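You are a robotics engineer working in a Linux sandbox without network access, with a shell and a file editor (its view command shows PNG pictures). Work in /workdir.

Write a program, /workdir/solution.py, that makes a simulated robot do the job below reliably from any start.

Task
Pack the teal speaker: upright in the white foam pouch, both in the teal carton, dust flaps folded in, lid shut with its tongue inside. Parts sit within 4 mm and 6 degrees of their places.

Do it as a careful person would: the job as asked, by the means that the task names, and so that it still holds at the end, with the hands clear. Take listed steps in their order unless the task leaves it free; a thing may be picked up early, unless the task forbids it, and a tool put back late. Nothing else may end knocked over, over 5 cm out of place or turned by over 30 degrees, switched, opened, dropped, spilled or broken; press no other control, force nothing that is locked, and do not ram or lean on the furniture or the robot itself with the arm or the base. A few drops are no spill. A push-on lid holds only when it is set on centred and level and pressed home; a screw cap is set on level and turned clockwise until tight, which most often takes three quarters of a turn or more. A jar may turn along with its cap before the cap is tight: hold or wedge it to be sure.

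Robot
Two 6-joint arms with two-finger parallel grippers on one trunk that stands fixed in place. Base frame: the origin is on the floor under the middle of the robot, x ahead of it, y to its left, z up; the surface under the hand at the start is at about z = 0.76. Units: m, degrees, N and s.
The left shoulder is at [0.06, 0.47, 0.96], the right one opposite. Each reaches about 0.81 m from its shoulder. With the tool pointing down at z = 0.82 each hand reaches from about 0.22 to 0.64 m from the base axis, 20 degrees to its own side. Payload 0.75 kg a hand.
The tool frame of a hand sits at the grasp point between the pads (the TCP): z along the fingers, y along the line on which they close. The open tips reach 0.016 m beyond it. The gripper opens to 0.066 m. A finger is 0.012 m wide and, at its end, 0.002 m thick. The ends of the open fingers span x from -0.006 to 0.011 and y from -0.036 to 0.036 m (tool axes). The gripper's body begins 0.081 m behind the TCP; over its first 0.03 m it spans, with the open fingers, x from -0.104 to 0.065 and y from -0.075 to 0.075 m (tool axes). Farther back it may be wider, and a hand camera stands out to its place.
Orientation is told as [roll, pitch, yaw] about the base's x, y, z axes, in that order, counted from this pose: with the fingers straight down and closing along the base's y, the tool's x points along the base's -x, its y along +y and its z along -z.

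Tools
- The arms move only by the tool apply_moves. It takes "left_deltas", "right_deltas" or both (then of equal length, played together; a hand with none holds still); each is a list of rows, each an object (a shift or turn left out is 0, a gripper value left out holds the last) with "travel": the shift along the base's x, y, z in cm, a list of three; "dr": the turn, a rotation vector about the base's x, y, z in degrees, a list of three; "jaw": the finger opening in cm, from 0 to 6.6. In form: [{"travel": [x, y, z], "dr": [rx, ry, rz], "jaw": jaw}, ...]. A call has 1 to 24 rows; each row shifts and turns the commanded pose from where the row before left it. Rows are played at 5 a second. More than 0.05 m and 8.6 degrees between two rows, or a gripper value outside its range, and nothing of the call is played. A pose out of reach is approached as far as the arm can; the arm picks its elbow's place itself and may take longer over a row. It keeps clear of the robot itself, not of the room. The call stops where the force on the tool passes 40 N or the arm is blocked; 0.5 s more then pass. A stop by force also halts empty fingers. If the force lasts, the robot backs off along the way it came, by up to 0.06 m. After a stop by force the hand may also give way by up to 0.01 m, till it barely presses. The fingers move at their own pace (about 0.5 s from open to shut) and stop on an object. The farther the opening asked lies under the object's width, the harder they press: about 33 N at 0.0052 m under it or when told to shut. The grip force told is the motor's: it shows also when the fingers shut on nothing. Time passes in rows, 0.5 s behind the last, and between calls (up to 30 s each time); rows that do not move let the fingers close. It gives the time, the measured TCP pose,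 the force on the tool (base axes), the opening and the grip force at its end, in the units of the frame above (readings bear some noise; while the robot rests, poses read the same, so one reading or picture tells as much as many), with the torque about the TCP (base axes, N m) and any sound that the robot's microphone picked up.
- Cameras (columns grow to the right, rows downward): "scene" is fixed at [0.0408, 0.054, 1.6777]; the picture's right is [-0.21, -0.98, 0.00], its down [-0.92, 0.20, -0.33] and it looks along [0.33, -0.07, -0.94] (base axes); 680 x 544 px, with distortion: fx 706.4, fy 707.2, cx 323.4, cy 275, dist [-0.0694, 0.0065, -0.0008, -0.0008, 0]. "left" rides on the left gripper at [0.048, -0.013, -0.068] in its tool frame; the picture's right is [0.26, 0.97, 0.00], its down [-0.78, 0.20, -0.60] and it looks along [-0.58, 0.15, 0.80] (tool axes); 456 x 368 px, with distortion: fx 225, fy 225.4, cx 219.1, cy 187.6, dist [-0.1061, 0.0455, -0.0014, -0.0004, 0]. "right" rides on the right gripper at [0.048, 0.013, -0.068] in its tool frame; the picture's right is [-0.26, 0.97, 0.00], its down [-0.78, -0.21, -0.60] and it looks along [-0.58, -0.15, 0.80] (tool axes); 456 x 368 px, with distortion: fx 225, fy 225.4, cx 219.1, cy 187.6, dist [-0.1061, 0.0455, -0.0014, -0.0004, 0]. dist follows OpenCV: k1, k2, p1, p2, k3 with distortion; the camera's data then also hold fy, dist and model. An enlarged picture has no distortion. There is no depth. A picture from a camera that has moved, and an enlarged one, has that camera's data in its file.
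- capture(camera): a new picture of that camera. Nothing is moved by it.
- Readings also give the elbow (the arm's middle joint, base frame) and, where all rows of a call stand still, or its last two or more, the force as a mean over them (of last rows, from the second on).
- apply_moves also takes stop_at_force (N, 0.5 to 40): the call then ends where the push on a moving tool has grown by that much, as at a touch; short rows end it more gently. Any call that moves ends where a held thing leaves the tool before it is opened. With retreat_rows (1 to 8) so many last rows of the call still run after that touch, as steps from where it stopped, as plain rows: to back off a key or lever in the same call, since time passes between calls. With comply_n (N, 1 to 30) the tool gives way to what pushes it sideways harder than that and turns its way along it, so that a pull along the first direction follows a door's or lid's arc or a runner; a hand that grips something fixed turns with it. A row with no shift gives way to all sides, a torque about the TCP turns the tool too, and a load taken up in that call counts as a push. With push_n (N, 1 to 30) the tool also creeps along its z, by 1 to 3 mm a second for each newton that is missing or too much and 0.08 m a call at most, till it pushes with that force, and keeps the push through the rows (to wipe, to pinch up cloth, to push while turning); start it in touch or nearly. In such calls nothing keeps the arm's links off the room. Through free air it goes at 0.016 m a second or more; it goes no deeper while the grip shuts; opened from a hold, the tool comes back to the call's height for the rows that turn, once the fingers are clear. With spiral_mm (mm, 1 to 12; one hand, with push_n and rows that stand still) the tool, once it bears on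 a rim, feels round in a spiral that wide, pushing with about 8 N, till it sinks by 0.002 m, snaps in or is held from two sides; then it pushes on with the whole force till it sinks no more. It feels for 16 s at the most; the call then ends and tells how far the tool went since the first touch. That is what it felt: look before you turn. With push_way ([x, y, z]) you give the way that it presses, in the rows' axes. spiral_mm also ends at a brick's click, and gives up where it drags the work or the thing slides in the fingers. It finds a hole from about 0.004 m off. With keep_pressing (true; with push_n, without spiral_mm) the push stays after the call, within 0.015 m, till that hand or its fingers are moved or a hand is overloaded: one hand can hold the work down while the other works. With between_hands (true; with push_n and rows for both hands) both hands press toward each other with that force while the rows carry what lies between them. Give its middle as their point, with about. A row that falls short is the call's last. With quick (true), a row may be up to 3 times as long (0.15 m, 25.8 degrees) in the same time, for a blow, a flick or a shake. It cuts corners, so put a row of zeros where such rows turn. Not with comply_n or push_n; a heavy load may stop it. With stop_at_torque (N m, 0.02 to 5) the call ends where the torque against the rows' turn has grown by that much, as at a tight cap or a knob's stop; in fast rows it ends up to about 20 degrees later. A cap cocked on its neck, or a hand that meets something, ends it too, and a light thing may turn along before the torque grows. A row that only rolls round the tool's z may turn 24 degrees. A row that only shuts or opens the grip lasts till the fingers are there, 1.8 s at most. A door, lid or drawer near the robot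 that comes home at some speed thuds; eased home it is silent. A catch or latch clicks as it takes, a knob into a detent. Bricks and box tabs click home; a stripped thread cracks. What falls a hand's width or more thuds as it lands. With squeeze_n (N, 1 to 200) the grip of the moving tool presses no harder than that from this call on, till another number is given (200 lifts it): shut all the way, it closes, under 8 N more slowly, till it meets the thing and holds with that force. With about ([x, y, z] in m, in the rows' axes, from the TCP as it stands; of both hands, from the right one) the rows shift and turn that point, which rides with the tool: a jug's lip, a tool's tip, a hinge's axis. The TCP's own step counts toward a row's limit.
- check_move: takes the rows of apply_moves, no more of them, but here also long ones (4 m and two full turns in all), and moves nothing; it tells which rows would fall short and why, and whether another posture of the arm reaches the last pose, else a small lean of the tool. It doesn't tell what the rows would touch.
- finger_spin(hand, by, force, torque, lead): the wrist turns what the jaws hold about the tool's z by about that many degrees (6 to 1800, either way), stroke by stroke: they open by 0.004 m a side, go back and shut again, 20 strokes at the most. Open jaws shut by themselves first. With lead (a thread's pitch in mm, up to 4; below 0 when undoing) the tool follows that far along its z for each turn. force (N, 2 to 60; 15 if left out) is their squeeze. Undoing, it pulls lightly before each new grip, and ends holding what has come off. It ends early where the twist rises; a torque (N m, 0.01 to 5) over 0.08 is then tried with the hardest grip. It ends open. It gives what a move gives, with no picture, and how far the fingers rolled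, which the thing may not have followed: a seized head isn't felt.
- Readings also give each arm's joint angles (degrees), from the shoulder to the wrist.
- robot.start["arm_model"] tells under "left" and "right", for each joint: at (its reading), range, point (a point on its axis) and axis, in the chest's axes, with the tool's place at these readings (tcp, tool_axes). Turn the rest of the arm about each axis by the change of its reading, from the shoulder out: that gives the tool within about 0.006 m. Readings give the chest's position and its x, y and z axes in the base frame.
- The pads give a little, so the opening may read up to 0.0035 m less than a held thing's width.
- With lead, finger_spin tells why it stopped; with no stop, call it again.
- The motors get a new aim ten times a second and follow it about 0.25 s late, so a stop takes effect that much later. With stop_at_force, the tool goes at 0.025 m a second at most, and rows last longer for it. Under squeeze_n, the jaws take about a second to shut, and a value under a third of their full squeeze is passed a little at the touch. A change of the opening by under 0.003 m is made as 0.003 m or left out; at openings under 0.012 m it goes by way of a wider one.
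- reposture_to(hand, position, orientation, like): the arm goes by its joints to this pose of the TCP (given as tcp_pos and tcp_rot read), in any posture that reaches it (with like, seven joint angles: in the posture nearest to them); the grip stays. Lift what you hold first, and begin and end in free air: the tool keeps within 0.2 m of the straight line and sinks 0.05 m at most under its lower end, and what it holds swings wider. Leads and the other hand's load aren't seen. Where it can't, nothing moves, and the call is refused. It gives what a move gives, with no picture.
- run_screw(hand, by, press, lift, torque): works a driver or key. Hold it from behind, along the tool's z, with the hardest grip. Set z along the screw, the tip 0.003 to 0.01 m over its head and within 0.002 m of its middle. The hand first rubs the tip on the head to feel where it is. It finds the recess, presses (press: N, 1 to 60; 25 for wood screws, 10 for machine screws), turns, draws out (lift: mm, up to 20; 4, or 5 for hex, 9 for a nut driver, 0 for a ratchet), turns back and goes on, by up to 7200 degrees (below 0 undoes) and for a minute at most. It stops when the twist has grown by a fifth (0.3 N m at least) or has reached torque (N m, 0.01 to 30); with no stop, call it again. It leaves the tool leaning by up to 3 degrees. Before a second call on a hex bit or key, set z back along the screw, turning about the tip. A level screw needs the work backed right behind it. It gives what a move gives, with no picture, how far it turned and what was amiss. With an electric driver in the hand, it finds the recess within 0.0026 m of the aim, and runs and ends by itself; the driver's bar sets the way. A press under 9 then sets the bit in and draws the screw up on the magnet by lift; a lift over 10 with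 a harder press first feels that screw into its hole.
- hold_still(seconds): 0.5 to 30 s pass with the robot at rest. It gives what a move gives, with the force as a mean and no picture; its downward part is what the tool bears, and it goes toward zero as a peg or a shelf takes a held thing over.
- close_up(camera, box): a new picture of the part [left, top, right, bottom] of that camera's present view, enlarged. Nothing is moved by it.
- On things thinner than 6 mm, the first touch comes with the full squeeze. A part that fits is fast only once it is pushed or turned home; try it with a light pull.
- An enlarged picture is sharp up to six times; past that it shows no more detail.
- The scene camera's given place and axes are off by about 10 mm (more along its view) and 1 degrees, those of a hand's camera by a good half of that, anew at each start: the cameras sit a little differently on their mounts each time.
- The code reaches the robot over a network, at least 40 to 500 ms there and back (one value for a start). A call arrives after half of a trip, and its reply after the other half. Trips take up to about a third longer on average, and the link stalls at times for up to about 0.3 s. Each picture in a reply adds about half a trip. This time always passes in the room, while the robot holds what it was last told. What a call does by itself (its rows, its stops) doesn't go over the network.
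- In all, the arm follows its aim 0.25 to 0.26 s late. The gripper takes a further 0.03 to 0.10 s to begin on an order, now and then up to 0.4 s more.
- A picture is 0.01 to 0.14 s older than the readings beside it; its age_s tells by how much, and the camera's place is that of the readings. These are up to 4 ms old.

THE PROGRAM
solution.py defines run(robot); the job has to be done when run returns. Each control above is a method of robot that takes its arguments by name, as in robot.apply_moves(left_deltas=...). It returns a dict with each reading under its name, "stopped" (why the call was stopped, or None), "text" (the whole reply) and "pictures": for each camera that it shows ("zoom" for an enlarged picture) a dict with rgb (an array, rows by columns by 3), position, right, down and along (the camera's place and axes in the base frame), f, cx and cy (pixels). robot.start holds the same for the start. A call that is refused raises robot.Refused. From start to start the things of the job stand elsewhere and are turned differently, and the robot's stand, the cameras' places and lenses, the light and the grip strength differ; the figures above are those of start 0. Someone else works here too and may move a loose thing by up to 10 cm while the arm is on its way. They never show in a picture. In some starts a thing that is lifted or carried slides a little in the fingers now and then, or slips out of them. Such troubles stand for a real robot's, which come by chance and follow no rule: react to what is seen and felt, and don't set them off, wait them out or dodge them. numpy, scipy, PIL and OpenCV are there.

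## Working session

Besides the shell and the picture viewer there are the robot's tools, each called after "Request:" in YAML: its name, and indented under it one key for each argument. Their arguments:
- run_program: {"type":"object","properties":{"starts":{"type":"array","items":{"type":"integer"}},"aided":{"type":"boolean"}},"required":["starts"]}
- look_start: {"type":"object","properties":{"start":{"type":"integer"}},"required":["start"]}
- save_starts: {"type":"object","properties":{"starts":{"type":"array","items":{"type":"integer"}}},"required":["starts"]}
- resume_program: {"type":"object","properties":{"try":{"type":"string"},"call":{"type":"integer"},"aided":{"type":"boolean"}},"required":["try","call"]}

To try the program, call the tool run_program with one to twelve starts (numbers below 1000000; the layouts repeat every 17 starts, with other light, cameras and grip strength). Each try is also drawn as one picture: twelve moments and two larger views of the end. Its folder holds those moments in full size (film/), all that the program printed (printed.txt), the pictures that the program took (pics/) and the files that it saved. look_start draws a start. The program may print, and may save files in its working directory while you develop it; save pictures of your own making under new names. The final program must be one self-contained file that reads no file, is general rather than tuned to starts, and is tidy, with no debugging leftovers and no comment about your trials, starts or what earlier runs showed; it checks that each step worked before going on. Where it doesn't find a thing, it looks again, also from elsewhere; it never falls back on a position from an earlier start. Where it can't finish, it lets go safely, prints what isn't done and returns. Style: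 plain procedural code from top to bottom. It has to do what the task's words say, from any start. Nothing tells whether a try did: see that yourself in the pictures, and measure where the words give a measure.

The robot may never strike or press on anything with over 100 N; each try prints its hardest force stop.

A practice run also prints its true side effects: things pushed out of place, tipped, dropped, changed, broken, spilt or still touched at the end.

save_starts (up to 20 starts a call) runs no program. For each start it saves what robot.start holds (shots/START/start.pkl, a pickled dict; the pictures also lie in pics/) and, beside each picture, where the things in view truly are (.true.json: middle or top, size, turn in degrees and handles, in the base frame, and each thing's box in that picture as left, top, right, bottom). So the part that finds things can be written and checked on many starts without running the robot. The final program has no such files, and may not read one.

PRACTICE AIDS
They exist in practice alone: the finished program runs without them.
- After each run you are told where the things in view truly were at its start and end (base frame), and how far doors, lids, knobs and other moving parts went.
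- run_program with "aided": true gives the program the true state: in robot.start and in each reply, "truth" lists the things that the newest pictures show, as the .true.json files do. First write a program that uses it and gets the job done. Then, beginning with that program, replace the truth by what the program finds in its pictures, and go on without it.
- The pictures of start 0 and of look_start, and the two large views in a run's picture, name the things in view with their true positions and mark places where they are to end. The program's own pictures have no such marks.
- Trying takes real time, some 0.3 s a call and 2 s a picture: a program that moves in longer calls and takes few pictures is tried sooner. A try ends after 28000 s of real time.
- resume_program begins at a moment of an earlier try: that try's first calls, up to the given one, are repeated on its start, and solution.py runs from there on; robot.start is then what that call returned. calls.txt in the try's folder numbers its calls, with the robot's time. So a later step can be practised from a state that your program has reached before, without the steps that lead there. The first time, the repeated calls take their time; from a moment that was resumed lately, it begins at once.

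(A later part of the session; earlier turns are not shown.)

View /workdir/runs/078_start1014/film.png

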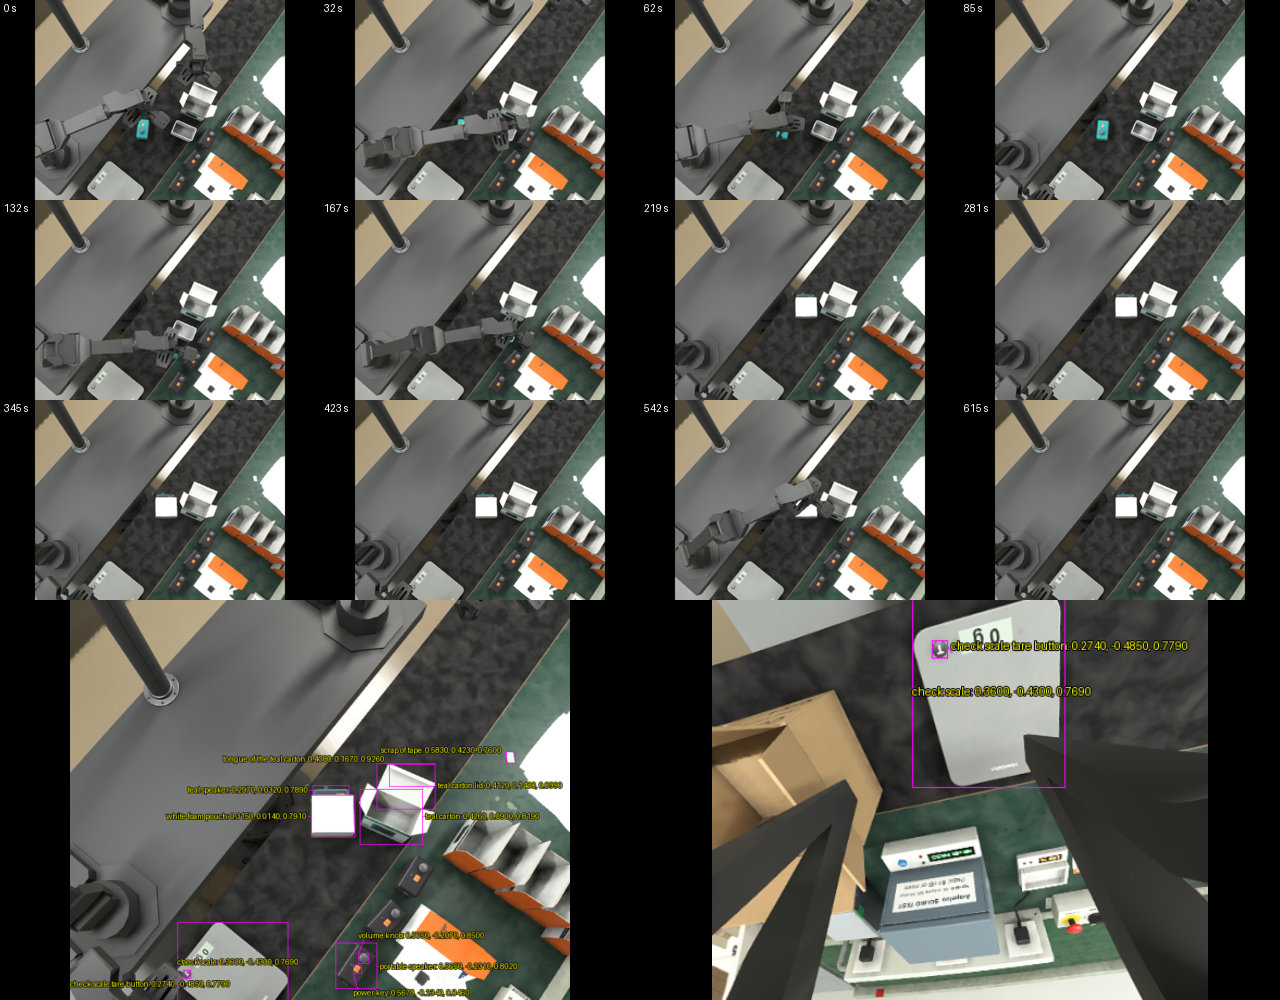

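```bash
cd /workdir; wc -l src/*.py; cat runs/078_start1014/calls.txt | cut -c1-220 | sed -n 60,150p
```

```text
   87 src/a_base.py
  127 src/b_shapes.py
  230 src/c_vision.py
  217 src/d_arm.py
  260 src/e_look.py
  202 src/f_plan.py
  193 src/g_carry.py
  242 src/h_fold.py
   97 src/i_stand.py
  159 src/z_run.py
 1814 total
60 145.4 s apply_moves
61 146.6 s apply_moves
62 148.0 s apply_moves
63 149.8 s apply_moves
64 152.0 s apply_moves
65 152.3 s close_up
66 154.2 s apply_moves
67 154.5 s close_up
68 156.9 s apply_moves
69 157.2 s close_up
70 159.0 s apply_moves
71 160.2 s apply_moves
72 161.6 s apply_moves
73 163.2 s apply_moves
74 165.0 s apply_moves
75 166.7 s apply_moves
76 169.3 s apply_moves
77 169.5 s close_up
78 171.5 s apply_moves
79 172.7 s apply_moves
80 174.5 s apply_moves
81 176.9 s apply_moves
82 177.2 s close_up
83 180.0 s apply_moves
84 180.2 s close_up
85 182.7 s apply_moves
86 183.0 s close_up
87 184.8 s apply_moves
88 186.2 s apply_moves
89 187.8 s apply_moves
90 189.2 s apply_moves
91 191.0 s apply_moves
92 195.2 s apply_moves
93 196.2 s apply_moves
94 197.2 s apply_moves
95 198.6 s apply_moves
96 203.2 s apply_moves
97 204.6 s apply_moves
98 204.9 s capture
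99 218.6 s close_up
100 222.4 s apply_moves
101 222.7 s close_up
102 223.6 s close_up
103 228.7 s apply_moves
104 229.0 s close_up
105 229.8 s close_up
106 233.8 s apply_moves
107 234.0 s close_up
108 234.9 s close_up
109 240.6 s apply_moves
110 240.8 s close_up
111 244.9 s apply_moves
112 245.1 s close_up
113 247.2 s apply_moves
114 247.5 s close_up
115 255.3 s apply_moves
116 258.1 s apply_moves
117 258.4 s capture
118 263.8 s apply_moves
119 267.2 s apply_moves
120 267.5 s capture
121 273.4 s apply_moves
122 276.1 s apply_moves
123 276.4 s capture
124 281.5 s apply_moves
125 284.9 s apply_moves
126 285.2 s capture
127 291.5 s apply_moves
128 292.5 s apply_moves
129 293.5 s apply_moves
130 293.8 s capture
131 310.0 s apply_moves
132 310.3 s close_up
133 318.1 s apply_moves
134 320.9 s apply_moves
135 321.2 s capture
136 326.7 s apply_moves
137 330.1 s apply_moves
138 330.4 s capture
139 336.2 s apply_moves
140 339.1 s apply_moves
141 339.5 s capture
142 344.8 s apply_moves
143 348.2 s apply_moves
144 348.6 s capture
145 355.0 s apply_moves
146 356.0 s apply_moves
147 357.0 s apply_moves
148 357.4 s capture
149 374.0 s apply_moves
150 374.3 s close_up
```

```bash
cd /workdir; cat src/a_base.py src/b_shapes.py src/d_arm.py
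```

```text
"""Pack the teal speaker into the foam pouch and the teal carton, and shut the carton.

The things are found by fitting their outlines to pictures. Each hand calibrates itself
from its own camera before it touches anything, and every step is checked by a new look.
Poses are 4x4 matrices, lengths are in metres and angles in radians.
"""
import itertools

import cv2
import numpy as np
from numpy.linalg import inv, norm
from scipy.optimize import least_squares
from scipy.spatial.transform import Rotation

DEG = np.pi / 180
TABLE = 0.76


class Trouble(Exception):
    """A step did not go as meant; the job goes on from a new look at the bench."""


# ---------------------------------------------------------------- geometry

def rx(a):
    c, s = np.cos(a), np.sin(a)
    return np.array([[1, 0, 0], [0, c, -s], [0, s, c]])


def ry(a):
    c, s = np.cos(a), np.sin(a)
    return np.array([[c, 0, s], [0, 1, 0], [-s, 0, c]])


def rz(a):
    c, s = np.cos(a), np.sin(a)
    return np.array([[c, -s, 0], [s, c, 0], [0, 0, 1]])


def frame(R=np.eye(3), p=(0, 0, 0)):
    T = np.eye(4)
    T[:3, :3], T[:3, 3] = R, p
    return T


def shift(x=0, y=0, z=0):
    return frame(p=(x, y, z))


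def apply(T, points):
    return np.asarray(points) @ T[:3, :3].T + T[:3, 3]


def unit(v):
    return v / np.maximum(norm(v, axis=-1, keepdims=True), 1e-12)


def turn(vector):
    return Rotation.from_rotvec(vector).as_matrix()


def from_six(x):
    return frame(turn(x[3:]), x[:3])


def to_six(T):
    return np.r_[T[:3, 3], Rotation.from_matrix(T[:3, :3]).as_rotvec()]


def blend(A, B, u):
    step = to_six(inv(A) @ B)
    return A @ from_six(u * step)


def yaw_of(T):
    return np.arctan2(T[1, 0] - T[0, 1], T[0, 0] + T[1, 1])


def tilt_of(T):
    return np.arccos(np.clip(T[2, 2], -1, 1))


def levelled(T, height):
    """The pose stood upright about the point at that height on its axis."""
    return frame(rz(yaw_of(T)), apply(T, [0, 0, height]) - [0, 0, height])


# ---------------------------------------------------------------- shapes
# A mesh has vertices V, triangles F, their colours C and edges E (two vertices, two
# triangles). A thing's frame lies in the middle of its foot, with x along its length.
# Its 'form' holds what can change in its shape: the carton's folds, the foam's width.

NOTHING, DARK, SHADE, TEAL, WHITE = range(5)
FALLEN = 'fallen speaker'
HEIGHT = {'speaker': 0.085, 'pouch': 0.090, 'carton': 0.117, FALLEN: 0.052}
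HALF_SIZE = {'speaker': (0.0435, 0.026), 'pouch': (0.0504, 0.031), 'carton': (0.0565, 0.035), FALLEN: (0.0435, 0.0425)}
FLAP_HINGE, FLAP_LENGTH = (0.0555, 0.116), 0.038
LID_HINGE, LID_LENGTH, TONGUE_LENGTH = (-0.034, 0.118), 0.0667, 0.016
FLAPS, LID, TONGUE = (0, 1), 2, 3                    # the folds: flap at +x, flap at -x, lid, tongue
OPEN_FOLDS = np.array([132, 132, 141, 100]) * DEG
LATER_FOLDS = np.array([[42, 42, 141, 100], [42, 42, 100, 35], [10, 10, 28, 40], [0, 0, 0, 88]]) * DEG
TIP = np.array([0.0036, 0, 0.016])                   # middle of the fingertips, tool axes
WIDE = 0.066
FLIPS = (np.eye(4), frame(rz(np.pi)))


def loft(loops, colours, T=np.eye(4)):
    """A closed mesh through loops of points; colours are: first cap, each band, last cap."""
    n, last = len(loops[0]), (len(loops) - 1) * len(loops[0])
    faces = [(0, i + 1, i, colours[0]) for i in range(1, n - 1)]
    faces += [(last, last + i, last + i + 1, colours[-1]) for i in range(1, n - 1)]
    for k, i in itertools.product(range(len(loops) - 1), range(n)):
        a, b = k * n + i, k * n + (i + 1) % n
        faces += [(a, b, b + n, colours[k + 1]), (a, b + n, a + n, colours[k + 1])]
    V, F, C = apply(T, np.concatenate(loops)), np.array(faces)[:, :3], np.array(faces)[:, 3]
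    if np.linalg.det(V[F]).sum() < 0:
        F = F[:, ::-1]
    sides = {}
    for f, corners in enumerate(F):
        for i in range(3):
            sides.setdefault(tuple(sorted((corners[i], corners[i - 1]))), []).append(f)
    return dict(V=V, F=F, C=C, E=np.array([ends + tuple(f) for ends, f in sides.items()]))


def join(meshes):
    nv = np.cumsum([0] + [len(m['V']) for m in meshes])
    nf = np.cumsum([0] + [len(m['F']) for m in meshes])
    return dict(V=np.concatenate([m['V'] for m in meshes]),
                C=np.concatenate([m['C'] for m in meshes]),
                F=np.concatenate([m['F'] + v for m, v in zip(meshes, nv)]),
                E=np.concatenate([m['E'] + [v, v, f, f] for m, v, f in zip(meshes, nv, nf)]))


def moved(mesh, T):
    return dict(mesh, V=apply(T, mesh['V']))


def rect(x0, x1, y0, y1):
    return [(x0, y0), (x1, y0), (x1, y1), (x0, y1)]


def rounded(a, b, r, z, n=4):
    return [(sx * (a - r) + r * np.cos(u + k * np.pi / 2), sy * (b - r) + r * np.sin(u + k * np.pi / 2), z)
            for k, (sx, sy) in enumerate([(1, 1), (-1, 1), (-1, -1), (1, -1)])
            for u in np.linspace(0, np.pi / 2, n)]


def slab(outline, z0, z1, colours, T=np.eye(4)):
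    return loft([[(x, y, z) for x, y in outline] for z in (z0, z1)], colours, T)


def speaker_body():
    a, b, h, r = HALF_SIZE['speaker'][0], 0.0252, HEIGHT['speaker'], 0.0062
    levels = [(r - r * np.sin(u), r - r * np.cos(u)) for u in np.linspace(0.12, np.pi / 2, 4)]
    levels += [(inset, h - z) for inset, z in levels[::-1]]
    return loft([rounded(a - i, b - i, r - i, z) for i, z in levels], [TEAL] * 9)


def speaker_mesh(form=()):
    h = HEIGHT['speaker']
    grille = loft([rounded(0.0392, 0.0378, 0.004, y, 3) for y in (0.023, 0.0268)], [DARK] * 3,
                  frame(rx(np.pi / 2), [0, 0, 0.042]))
    knob = slab([(0.0104 * np.cos(u) - 0.0121, 0.0104 * np.sin(u)) for u in np.arange(16) * np.pi / 8],
                h, 0.0953, [DARK] * 3)
    key = slab(rect(0.0098, 0.0254, -0.0058, 0.0058), h, 0.0867, [DARK] * 3)
    return join([speaker_body(), grille, knob, key])


def fallen_mesh(form):
    """The speaker lying on its face or back with its top towards y; the form scales its two sides."""
    lying = frame(rx(-np.pi / 2), [0, -HALF_SIZE[FALLEN][1], HEIGHT[FALLEN] / 2])
    return moved(speaker_body(), np.diag([*form, 1, 1]) @ lying)


def pouch_mesh(form):
    (a, b), h, r, w = HALF_SIZE['pouch'], HEIGHT['pouch'], 0.0077, 0.0031
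    return loft([rounded(a, b, r, 0), rounded(a, b, r, h), rounded(a - w, b - w, r - w, h),
                 rounded(a - w, b - w, r - w, w)], [WHITE, WHITE, WHITE, SHADE, SHADE], np.diag([1, *form, 1, 1]))


def carton_mesh(folds):
    """The carton with its flaps, lid and tongue; a lowered lid darkens what is under it."""
    (a, b), h, w, band, up = HALF_SIZE['carton'], HEIGHT['carton'], 0.0015, 0.096, rx(np.pi / 2)
    shade, teal, white = (SHADE, TEAL, WHITE) if folds[LID] > 60 * DEG else (DARK, DARK, DARK)
    flaps, body = [], [slab(rect(-a, a, -b, b), 0, w, [DARK, DARK, shade])]
    for end, fold in zip((1, -1), folds):
        wall = frame(rz((end + 1) * np.pi / 2) @ up)
        body.append(slab(rect(-a, a, 0, band), b - w, b, [shade, SHADE, WHITE], wall))
        body.append(slab(rect(-a, a, band, h), b - w, b, [shade, SHADE, TEAL], wall))
        body.append(slab(rect(-b, b, 0, FLAP_HINGE[1]), a - w, a + 1e-5, [shade, TEAL, TEAL],
                         frame(rz(end * np.pi / 2) @ up)))
        flap = [(0, -0.033), (-end * FLAP_LENGTH, -0.0297), (-end * FLAP_LENGTH, 0.020), (0, 0.0335)]
        flaps.append(slab(flap, -w / 2, w / 2, [white, white, teal],
                          frame(ry(end * fold), [end * FLAP_HINGE[0], 0, FLAP_HINGE[1]])))
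    hinge = frame(rx(folds[LID]), [0, *LID_HINGE])
    lid = slab(rect(-a, a, 0, LID_LENGTH - w / 2), -w / 2, w / 2, [white, WHITE, TEAL], hinge)
    half = [(0.0545, 0), (0.0545, TONGUE_LENGTH / 2), (0.048, TONGUE_LENGTH)]
    tongue = slab(half + [(-x, y) for x, y in half[::-1]], -w / 2, w / 2, [white, WHITE, WHITE],
                  hinge @ frame(rx(-folds[TONGUE]), [0, LID_LENGTH, 0]))
    return join([*body, *flaps, lid, tongue])


def fingers_mesh(form):
    sections = [(0.016, rect(-0.0014, 0.0086, -0.0002, 0.0016)),
                (-0.038, rect(-0.0222, 0.018, 0.0059, 0.0291)),
                (-0.060, rect(-0.030, 0.026, 0.008, 0.032))]
    return join([loft([[(x, side * (form[0] / 2 + y), z) for x, y in outline] for z, outline in sections],
                      [DARK] * 4) for side in (1, -1)])


BUILD = {'speaker': speaker_mesh, 'pouch': pouch_mesh, 'carton': carton_mesh, FALLEN: fallen_mesh}
FIRST_FORM = {'speaker': np.zeros(0), 'pouch': np.ones(1), 'carton': OPEN_FOLDS, FALLEN: np.ones(2)}


# ---------------------------------------------------------------- arms
# The joints' readings are off by constant angles ('offset'), and the camera sits off its
# given place ('mount'). Both are found from pictures. 'hand' poses are true ones.

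DOWN = np.diag([-1.0, 1.0, -1.0])
TOOL_AXES = ry(-np.pi / 2) @ DOWN
PLAY = np.array([0.30, 0.78, 0.42, 0.10, 0.12, 0.26]) * DEG     # half the friction's dead band
SAG = np.array([0, -0.9, -0.65, 0, 0, 0]) * DEG                 # how far the joints give under the arm's weight
LOWEST = np.array([-170, -100, 26, -170, 15, -171]) * DEG
HIGHEST = np.array([170, 66, 165, 170, 122, 171]) * DEG
EASY_ELBOW = 45 * DEG                                           # a straighter arm is unsteady
OVER_ALL = 0.21                                                 # a height over all things


def forward(arm, q):
    upper, fore, tool, crank = arm['links']
    R = rz(q[0]) @ ry(q[1] + q[2] - np.pi / 2)
    wrist = arm['shoulder'] + (rz(q[0]) @ ry(q[1] + crank))[:, 2] * upper + R[:, 0] * fore
    R = R @ rx(q[3]) @ ry(q[4]) @ rx(q[5]) @ TOOL_AXES
    return frame(R, wrist + tool * R[:, 2])


def inverse(arm, T):
    """The joint angles for a tool pose; out of reach, the arm comes out stretched."""
    upper, fore, tool, crank = arm['links']
    w = T[:3, 3] - tool * T[:3, 2] - arm['shoulder']
    d = min(norm(w), upper + fore - 1e-6)
    waist = np.arctan2(w[1], w[0])
    lift = np.arctan2(norm(w[:2]), w[2]) - np.arccos((upper**2 + d * d - fore**2) / (2 * upper * d)) - crank
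    elbow = np.arccos((d * d - upper**2 - fore**2) / (2 * upper * fore)) + crank
    M = (rz(waist) @ ry(lift + elbow - np.pi / 2)).T @ T[:3, :3] @ TOOL_AXES.T
    return np.array([waist, lift, elbow, np.arctan2(M[1, 0], -M[2, 0]), np.arccos(np.clip(M[0, 0], -1, 1)),
                     np.arctan2(M[0, 1], M[0, 2])])


def tool_read(reply, side):
    R = Rotation.from_euler('xyz', reply[side + '_tcp_rot'], degrees=True).as_matrix()
    return frame(R @ DOWN, reply[side + '_tcp_pos'])


def new_arm(robot, side):
    model, chest = robot.start['arm_model'][side], np.array(robot.start['chest position'])
    shoulder, elbow, wrist = (np.array(model['point'][i]) for i in (1, 3, 5))
    crank = np.arctan2(norm((elbow - shoulder)[:2]) * np.sign((elbow - shoulder)[:2] @ (wrist - shoulder)[:2]),
                       (elbow - shoulder)[2]) - model['at'][1] * DEG
    tool, lens = tool_read(robot.start, side), robot.start['pictures'][side]
    given = inv(tool) @ camera_of(lens)
    arm = dict(robot=robot, side=side, shoulder=np.round(chest + shoulder, 3), lens=lens,
               links=(norm(elbow - shoulder), norm(wrist - elbow), norm(model['tcp'] - wrist), crank),
               given=given, mount=given, offset=np.zeros(6), trim=np.eye(4), views=[], ready=False, held=None,
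               shut=False, brightest=0, sag=SAG, gap=robot.start[side + '_grip_width'])
    arm['q'] = inverse(arm, tool)
    arm['aim'] = forward(arm, arm['q'] + SAG)
    if norm(to_six(frame(DOWN) @ tool)[3:]) < 2.5 * DEG:        # told to point straight down, the hand sags a little
        arm['aim'][:3, :3] = DOWN
    return arm


def hand(arm, q=None):
    return forward(arm, (arm['q'] if q is None else q) + arm['offset']) @ arm['trim']


def joints_for(arm, H):
    return inverse(arm, H @ inv(arm['trim'])) - arm['offset']


def reaches(arm, H, spare=0):
    q = joints_for(arm, H)
    return bool((q > LOWEST + spare).all() and (q < HIGHEST - spare).all())


def drive(arm, path, jaw=None, touching=False, rest=0, **options):
    """Play a path of joint angles, then so many rows of rest.

    The command leads each moving joint by its friction, and by the sag that earlier moves showed.
    """
    side, start = arm['side'], arm['q']
    rows, aim, expected, way = [], arm['aim'], start, np.zeros(6)
    for q in path:
        gone = q - expected
        way = np.sign(gone) * ((np.abs(gone) > 0.05 * DEG) | (gone * way > 0))
        last, aim, expected = aim, forward(arm, q + arm['sag'] + way * PLAY), expected + np.abs(way) * gone
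        step = to_six(inv(last) @ aim)
        count = int(max(norm(step[:3]) / 0.048, norm(step[3:]) / (8.4 * DEG))) + 1
        travel, spin = last[:3, :3] @ step[:3] * 100 / count, last[:3, :3] @ step[3:] / DEG / count
        rows += [dict(travel=travel.tolist(), dr=spin.tolist()) for _ in range(count)]
    rows += [{} for _ in range(rest if rows else max(rest, 1))]
    if jaw is not None:
        rows[0]['jaw'], arm['shut'] = jaw * 100, jaw == 0
    for first in range(0, len(rows), 24):
        reply = arm['robot'].apply_moves(**{side + '_deltas': rows[first:first + 24]}, **options)
        if reply['stopped']:
            break
    tool = tool_read(reply, side)
    arm.update(q=inverse(arm, tool), gap=reply[side + '_grip_width'], aim=tool if reply['stopped'] else aim)
    if reply['stopped']:
        if 'left the tool' in reply['stopped']:
            forget_load(arm)
        raise Trouble('the %s arm was stopped: %s' % (side, reply['stopped']))
    if not touching:
        trust = np.interp(np.abs(expected - start).max(), [2 * DEG, 20 * DEG], [0.5, 0.9])
        arm['sag'] = np.clip(arm['sag'] + trust * (expected - arm['q']), -5 * DEG, 5 * DEG)
    return reply


def forget_load(arm):
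    if arm['held'] and arm['held']['name'] == 'pouch':
        reshape(arm['held'], FIRST_FORM['pouch'])
    arm['held'] = None


def nudge(arm, step, rows=1, rest=1):
    """Shift the command a little; unlike a new aim, this cannot overshoot. Rows go by tenths of a millimetre."""
    step = rows * np.round(step / rows, 4)
    deltas = [dict(travel=(step * 100 / rows).tolist())] * rows + [{}] * rest
    reply = arm['robot'].apply_moves(**{arm['side'] + '_deltas': deltas})
    arm.update(q=inverse(arm, tool_read(reply, arm['side'])), aim=shift(*step) @ arm['aim'])


def eased(count):
    """Shares of a way that begin and end gently."""
    speed = np.minimum(1, np.minimum(np.arange(1, count + 3), np.arange(count + 2, 0, -1)) / 3)
    return np.cumsum(speed) / speed.sum()


def line_to(arm, H, step, start=None):
    """Joint angles along a straight line to the pose H, with the wrist kept within its range."""
    qa = arm['q'] if start is None else joints_for(arm, start)
    qb = joints_for(arm, H)
    A, B = hand(arm, np.r_[qa[:5], 0]), hand(arm, np.r_[qb[:5], 0])
    length = max(norm(B[:3, 3] - A[:3, 3]) / step, np.abs(qb - qa).max() / (250 * DEG * step))
    path = []
    for u in eased(int(length) + 1) if length > 0.05 else ():
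        spin = (1 - u) * qa[5] + u * qb[5]
        q = joints_for(arm, blend(A, B, u))
        path.append(np.r_[q[:5], spin + q[5]])
    return path


def move(arm, poses, step=0.03, **options):
    """Go in straight lines through some poses."""
    path = []
    for start, H in zip([None, *poses], poses):
        path += line_to(arm, H, step, start)
    return drive(arm, path, **options)


def settle(arm, H, point, within=0.0008, below=0.005):
    """Correct by the readings till that point of the hand is in its place.

    Small misses are left to the wrist, whose joints have the least friction.
    """
    for _ in range(6):
        now = hand(arm)
        miss, twist = apply(H, point) - apply(now, point), yaw_of(H @ inv(now))
        wrist = apply(now, [0, 0, -arm['links'][2]])
        lever = apply(now, point) - wrist
        swing = turn(np.cross(lever, miss * [1, 1, 0]) / (lever @ lever) - twist * unit(lever))
        goal = frame(swing, wrist) @ frame(p=-wrist) @ now
        if not -0.0025 < miss[2] < below or tilt_of(H @ inv(goal)) > 1.2 * DEG:
            goal = shift(z=-np.clip(miss[2], 0, below) * (miss[2] < below)) @ H
        elif norm(miss[:2]) < within and abs(twist) < 0.5 * DEG:
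            break
        drive(arm, [joints_for(arm, goal)], rest=1)


def set_jaw(arm, gap, **options):
    return drive(arm, [], jaw=gap, touching=True, rest=2, **options)


def leaned(arm, H, point, most, elbow=LOWEST[2]):
    """The pose leaned about a point of the hand till the elbow is bent that far, or None."""
    pivot = apply(H, point)
    axis = unit(np.cross(pivot - arm['shoulder'], [0, 0, 1]))
    for lean in np.linspace(0, most, int(most / (1.5 * DEG)) + 2):
        pose = frame(turn(lean * axis), pivot) @ frame(p=-pivot) @ H
        if joints_for(arm, pose)[2] > elbow:
            return pose if reaches(arm, pose) else None
    return None


def within_reach(arm, H, point, most):
    """The pose, leaned by a share of the allowed angle for a steady arm, or by all of it for reach."""
    for share, elbow in ((0.5, EASY_ELBOW), (0.7, 35 * DEG), (1, LOWEST[2])):
        pose = leaned(arm, H, point, share * most, elbow)
        if pose is not None:
            return pose
    raise Trouble('the %s arm does not reach its work' % arm['side'])


def lowest_point(arm):
    """The foot of what the hand holds, or else its fingertips."""
    return arm['hold'][:3, 3] if arm['held'] else TIP


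def lifted(arm, H, height):
    """The pose raised till its lowest point is that high over the bench."""
    point = lowest_point(arm)
    H = shift(z=max(0, TABLE + height - apply(H, point)[2])) @ H
    pose = leaned(arm, H, point, 40 * DEG, 32 * DEG)
    return H if pose is None else pose


def drawn_back(arm, distance):
    """The hand's pose drawn back along its fingers."""
    return lifted(arm, hand(arm) @ shift(z=-distance), 0)


def park(arm):
    """Take the hand out of the way and out of the scene camera's view of the work."""
    H = frame(DOWN, [0.30, 0.50 * np.sign(arm['shoulder'][1]), 1.05])
    if norm(hand(arm)[:3, 3] - H[:3, 3]) > 0.03:
        low = apply(hand(arm), lowest_point(arm))[2] < TABLE + OVER_ALL - 0.02
        back = drawn_back(arm, 0.06 * (low and not arm['held']))
        move(arm, [back, lifted(arm, back, OVER_ALL), H], step=0.025 if arm['held'] else 0.045)
```

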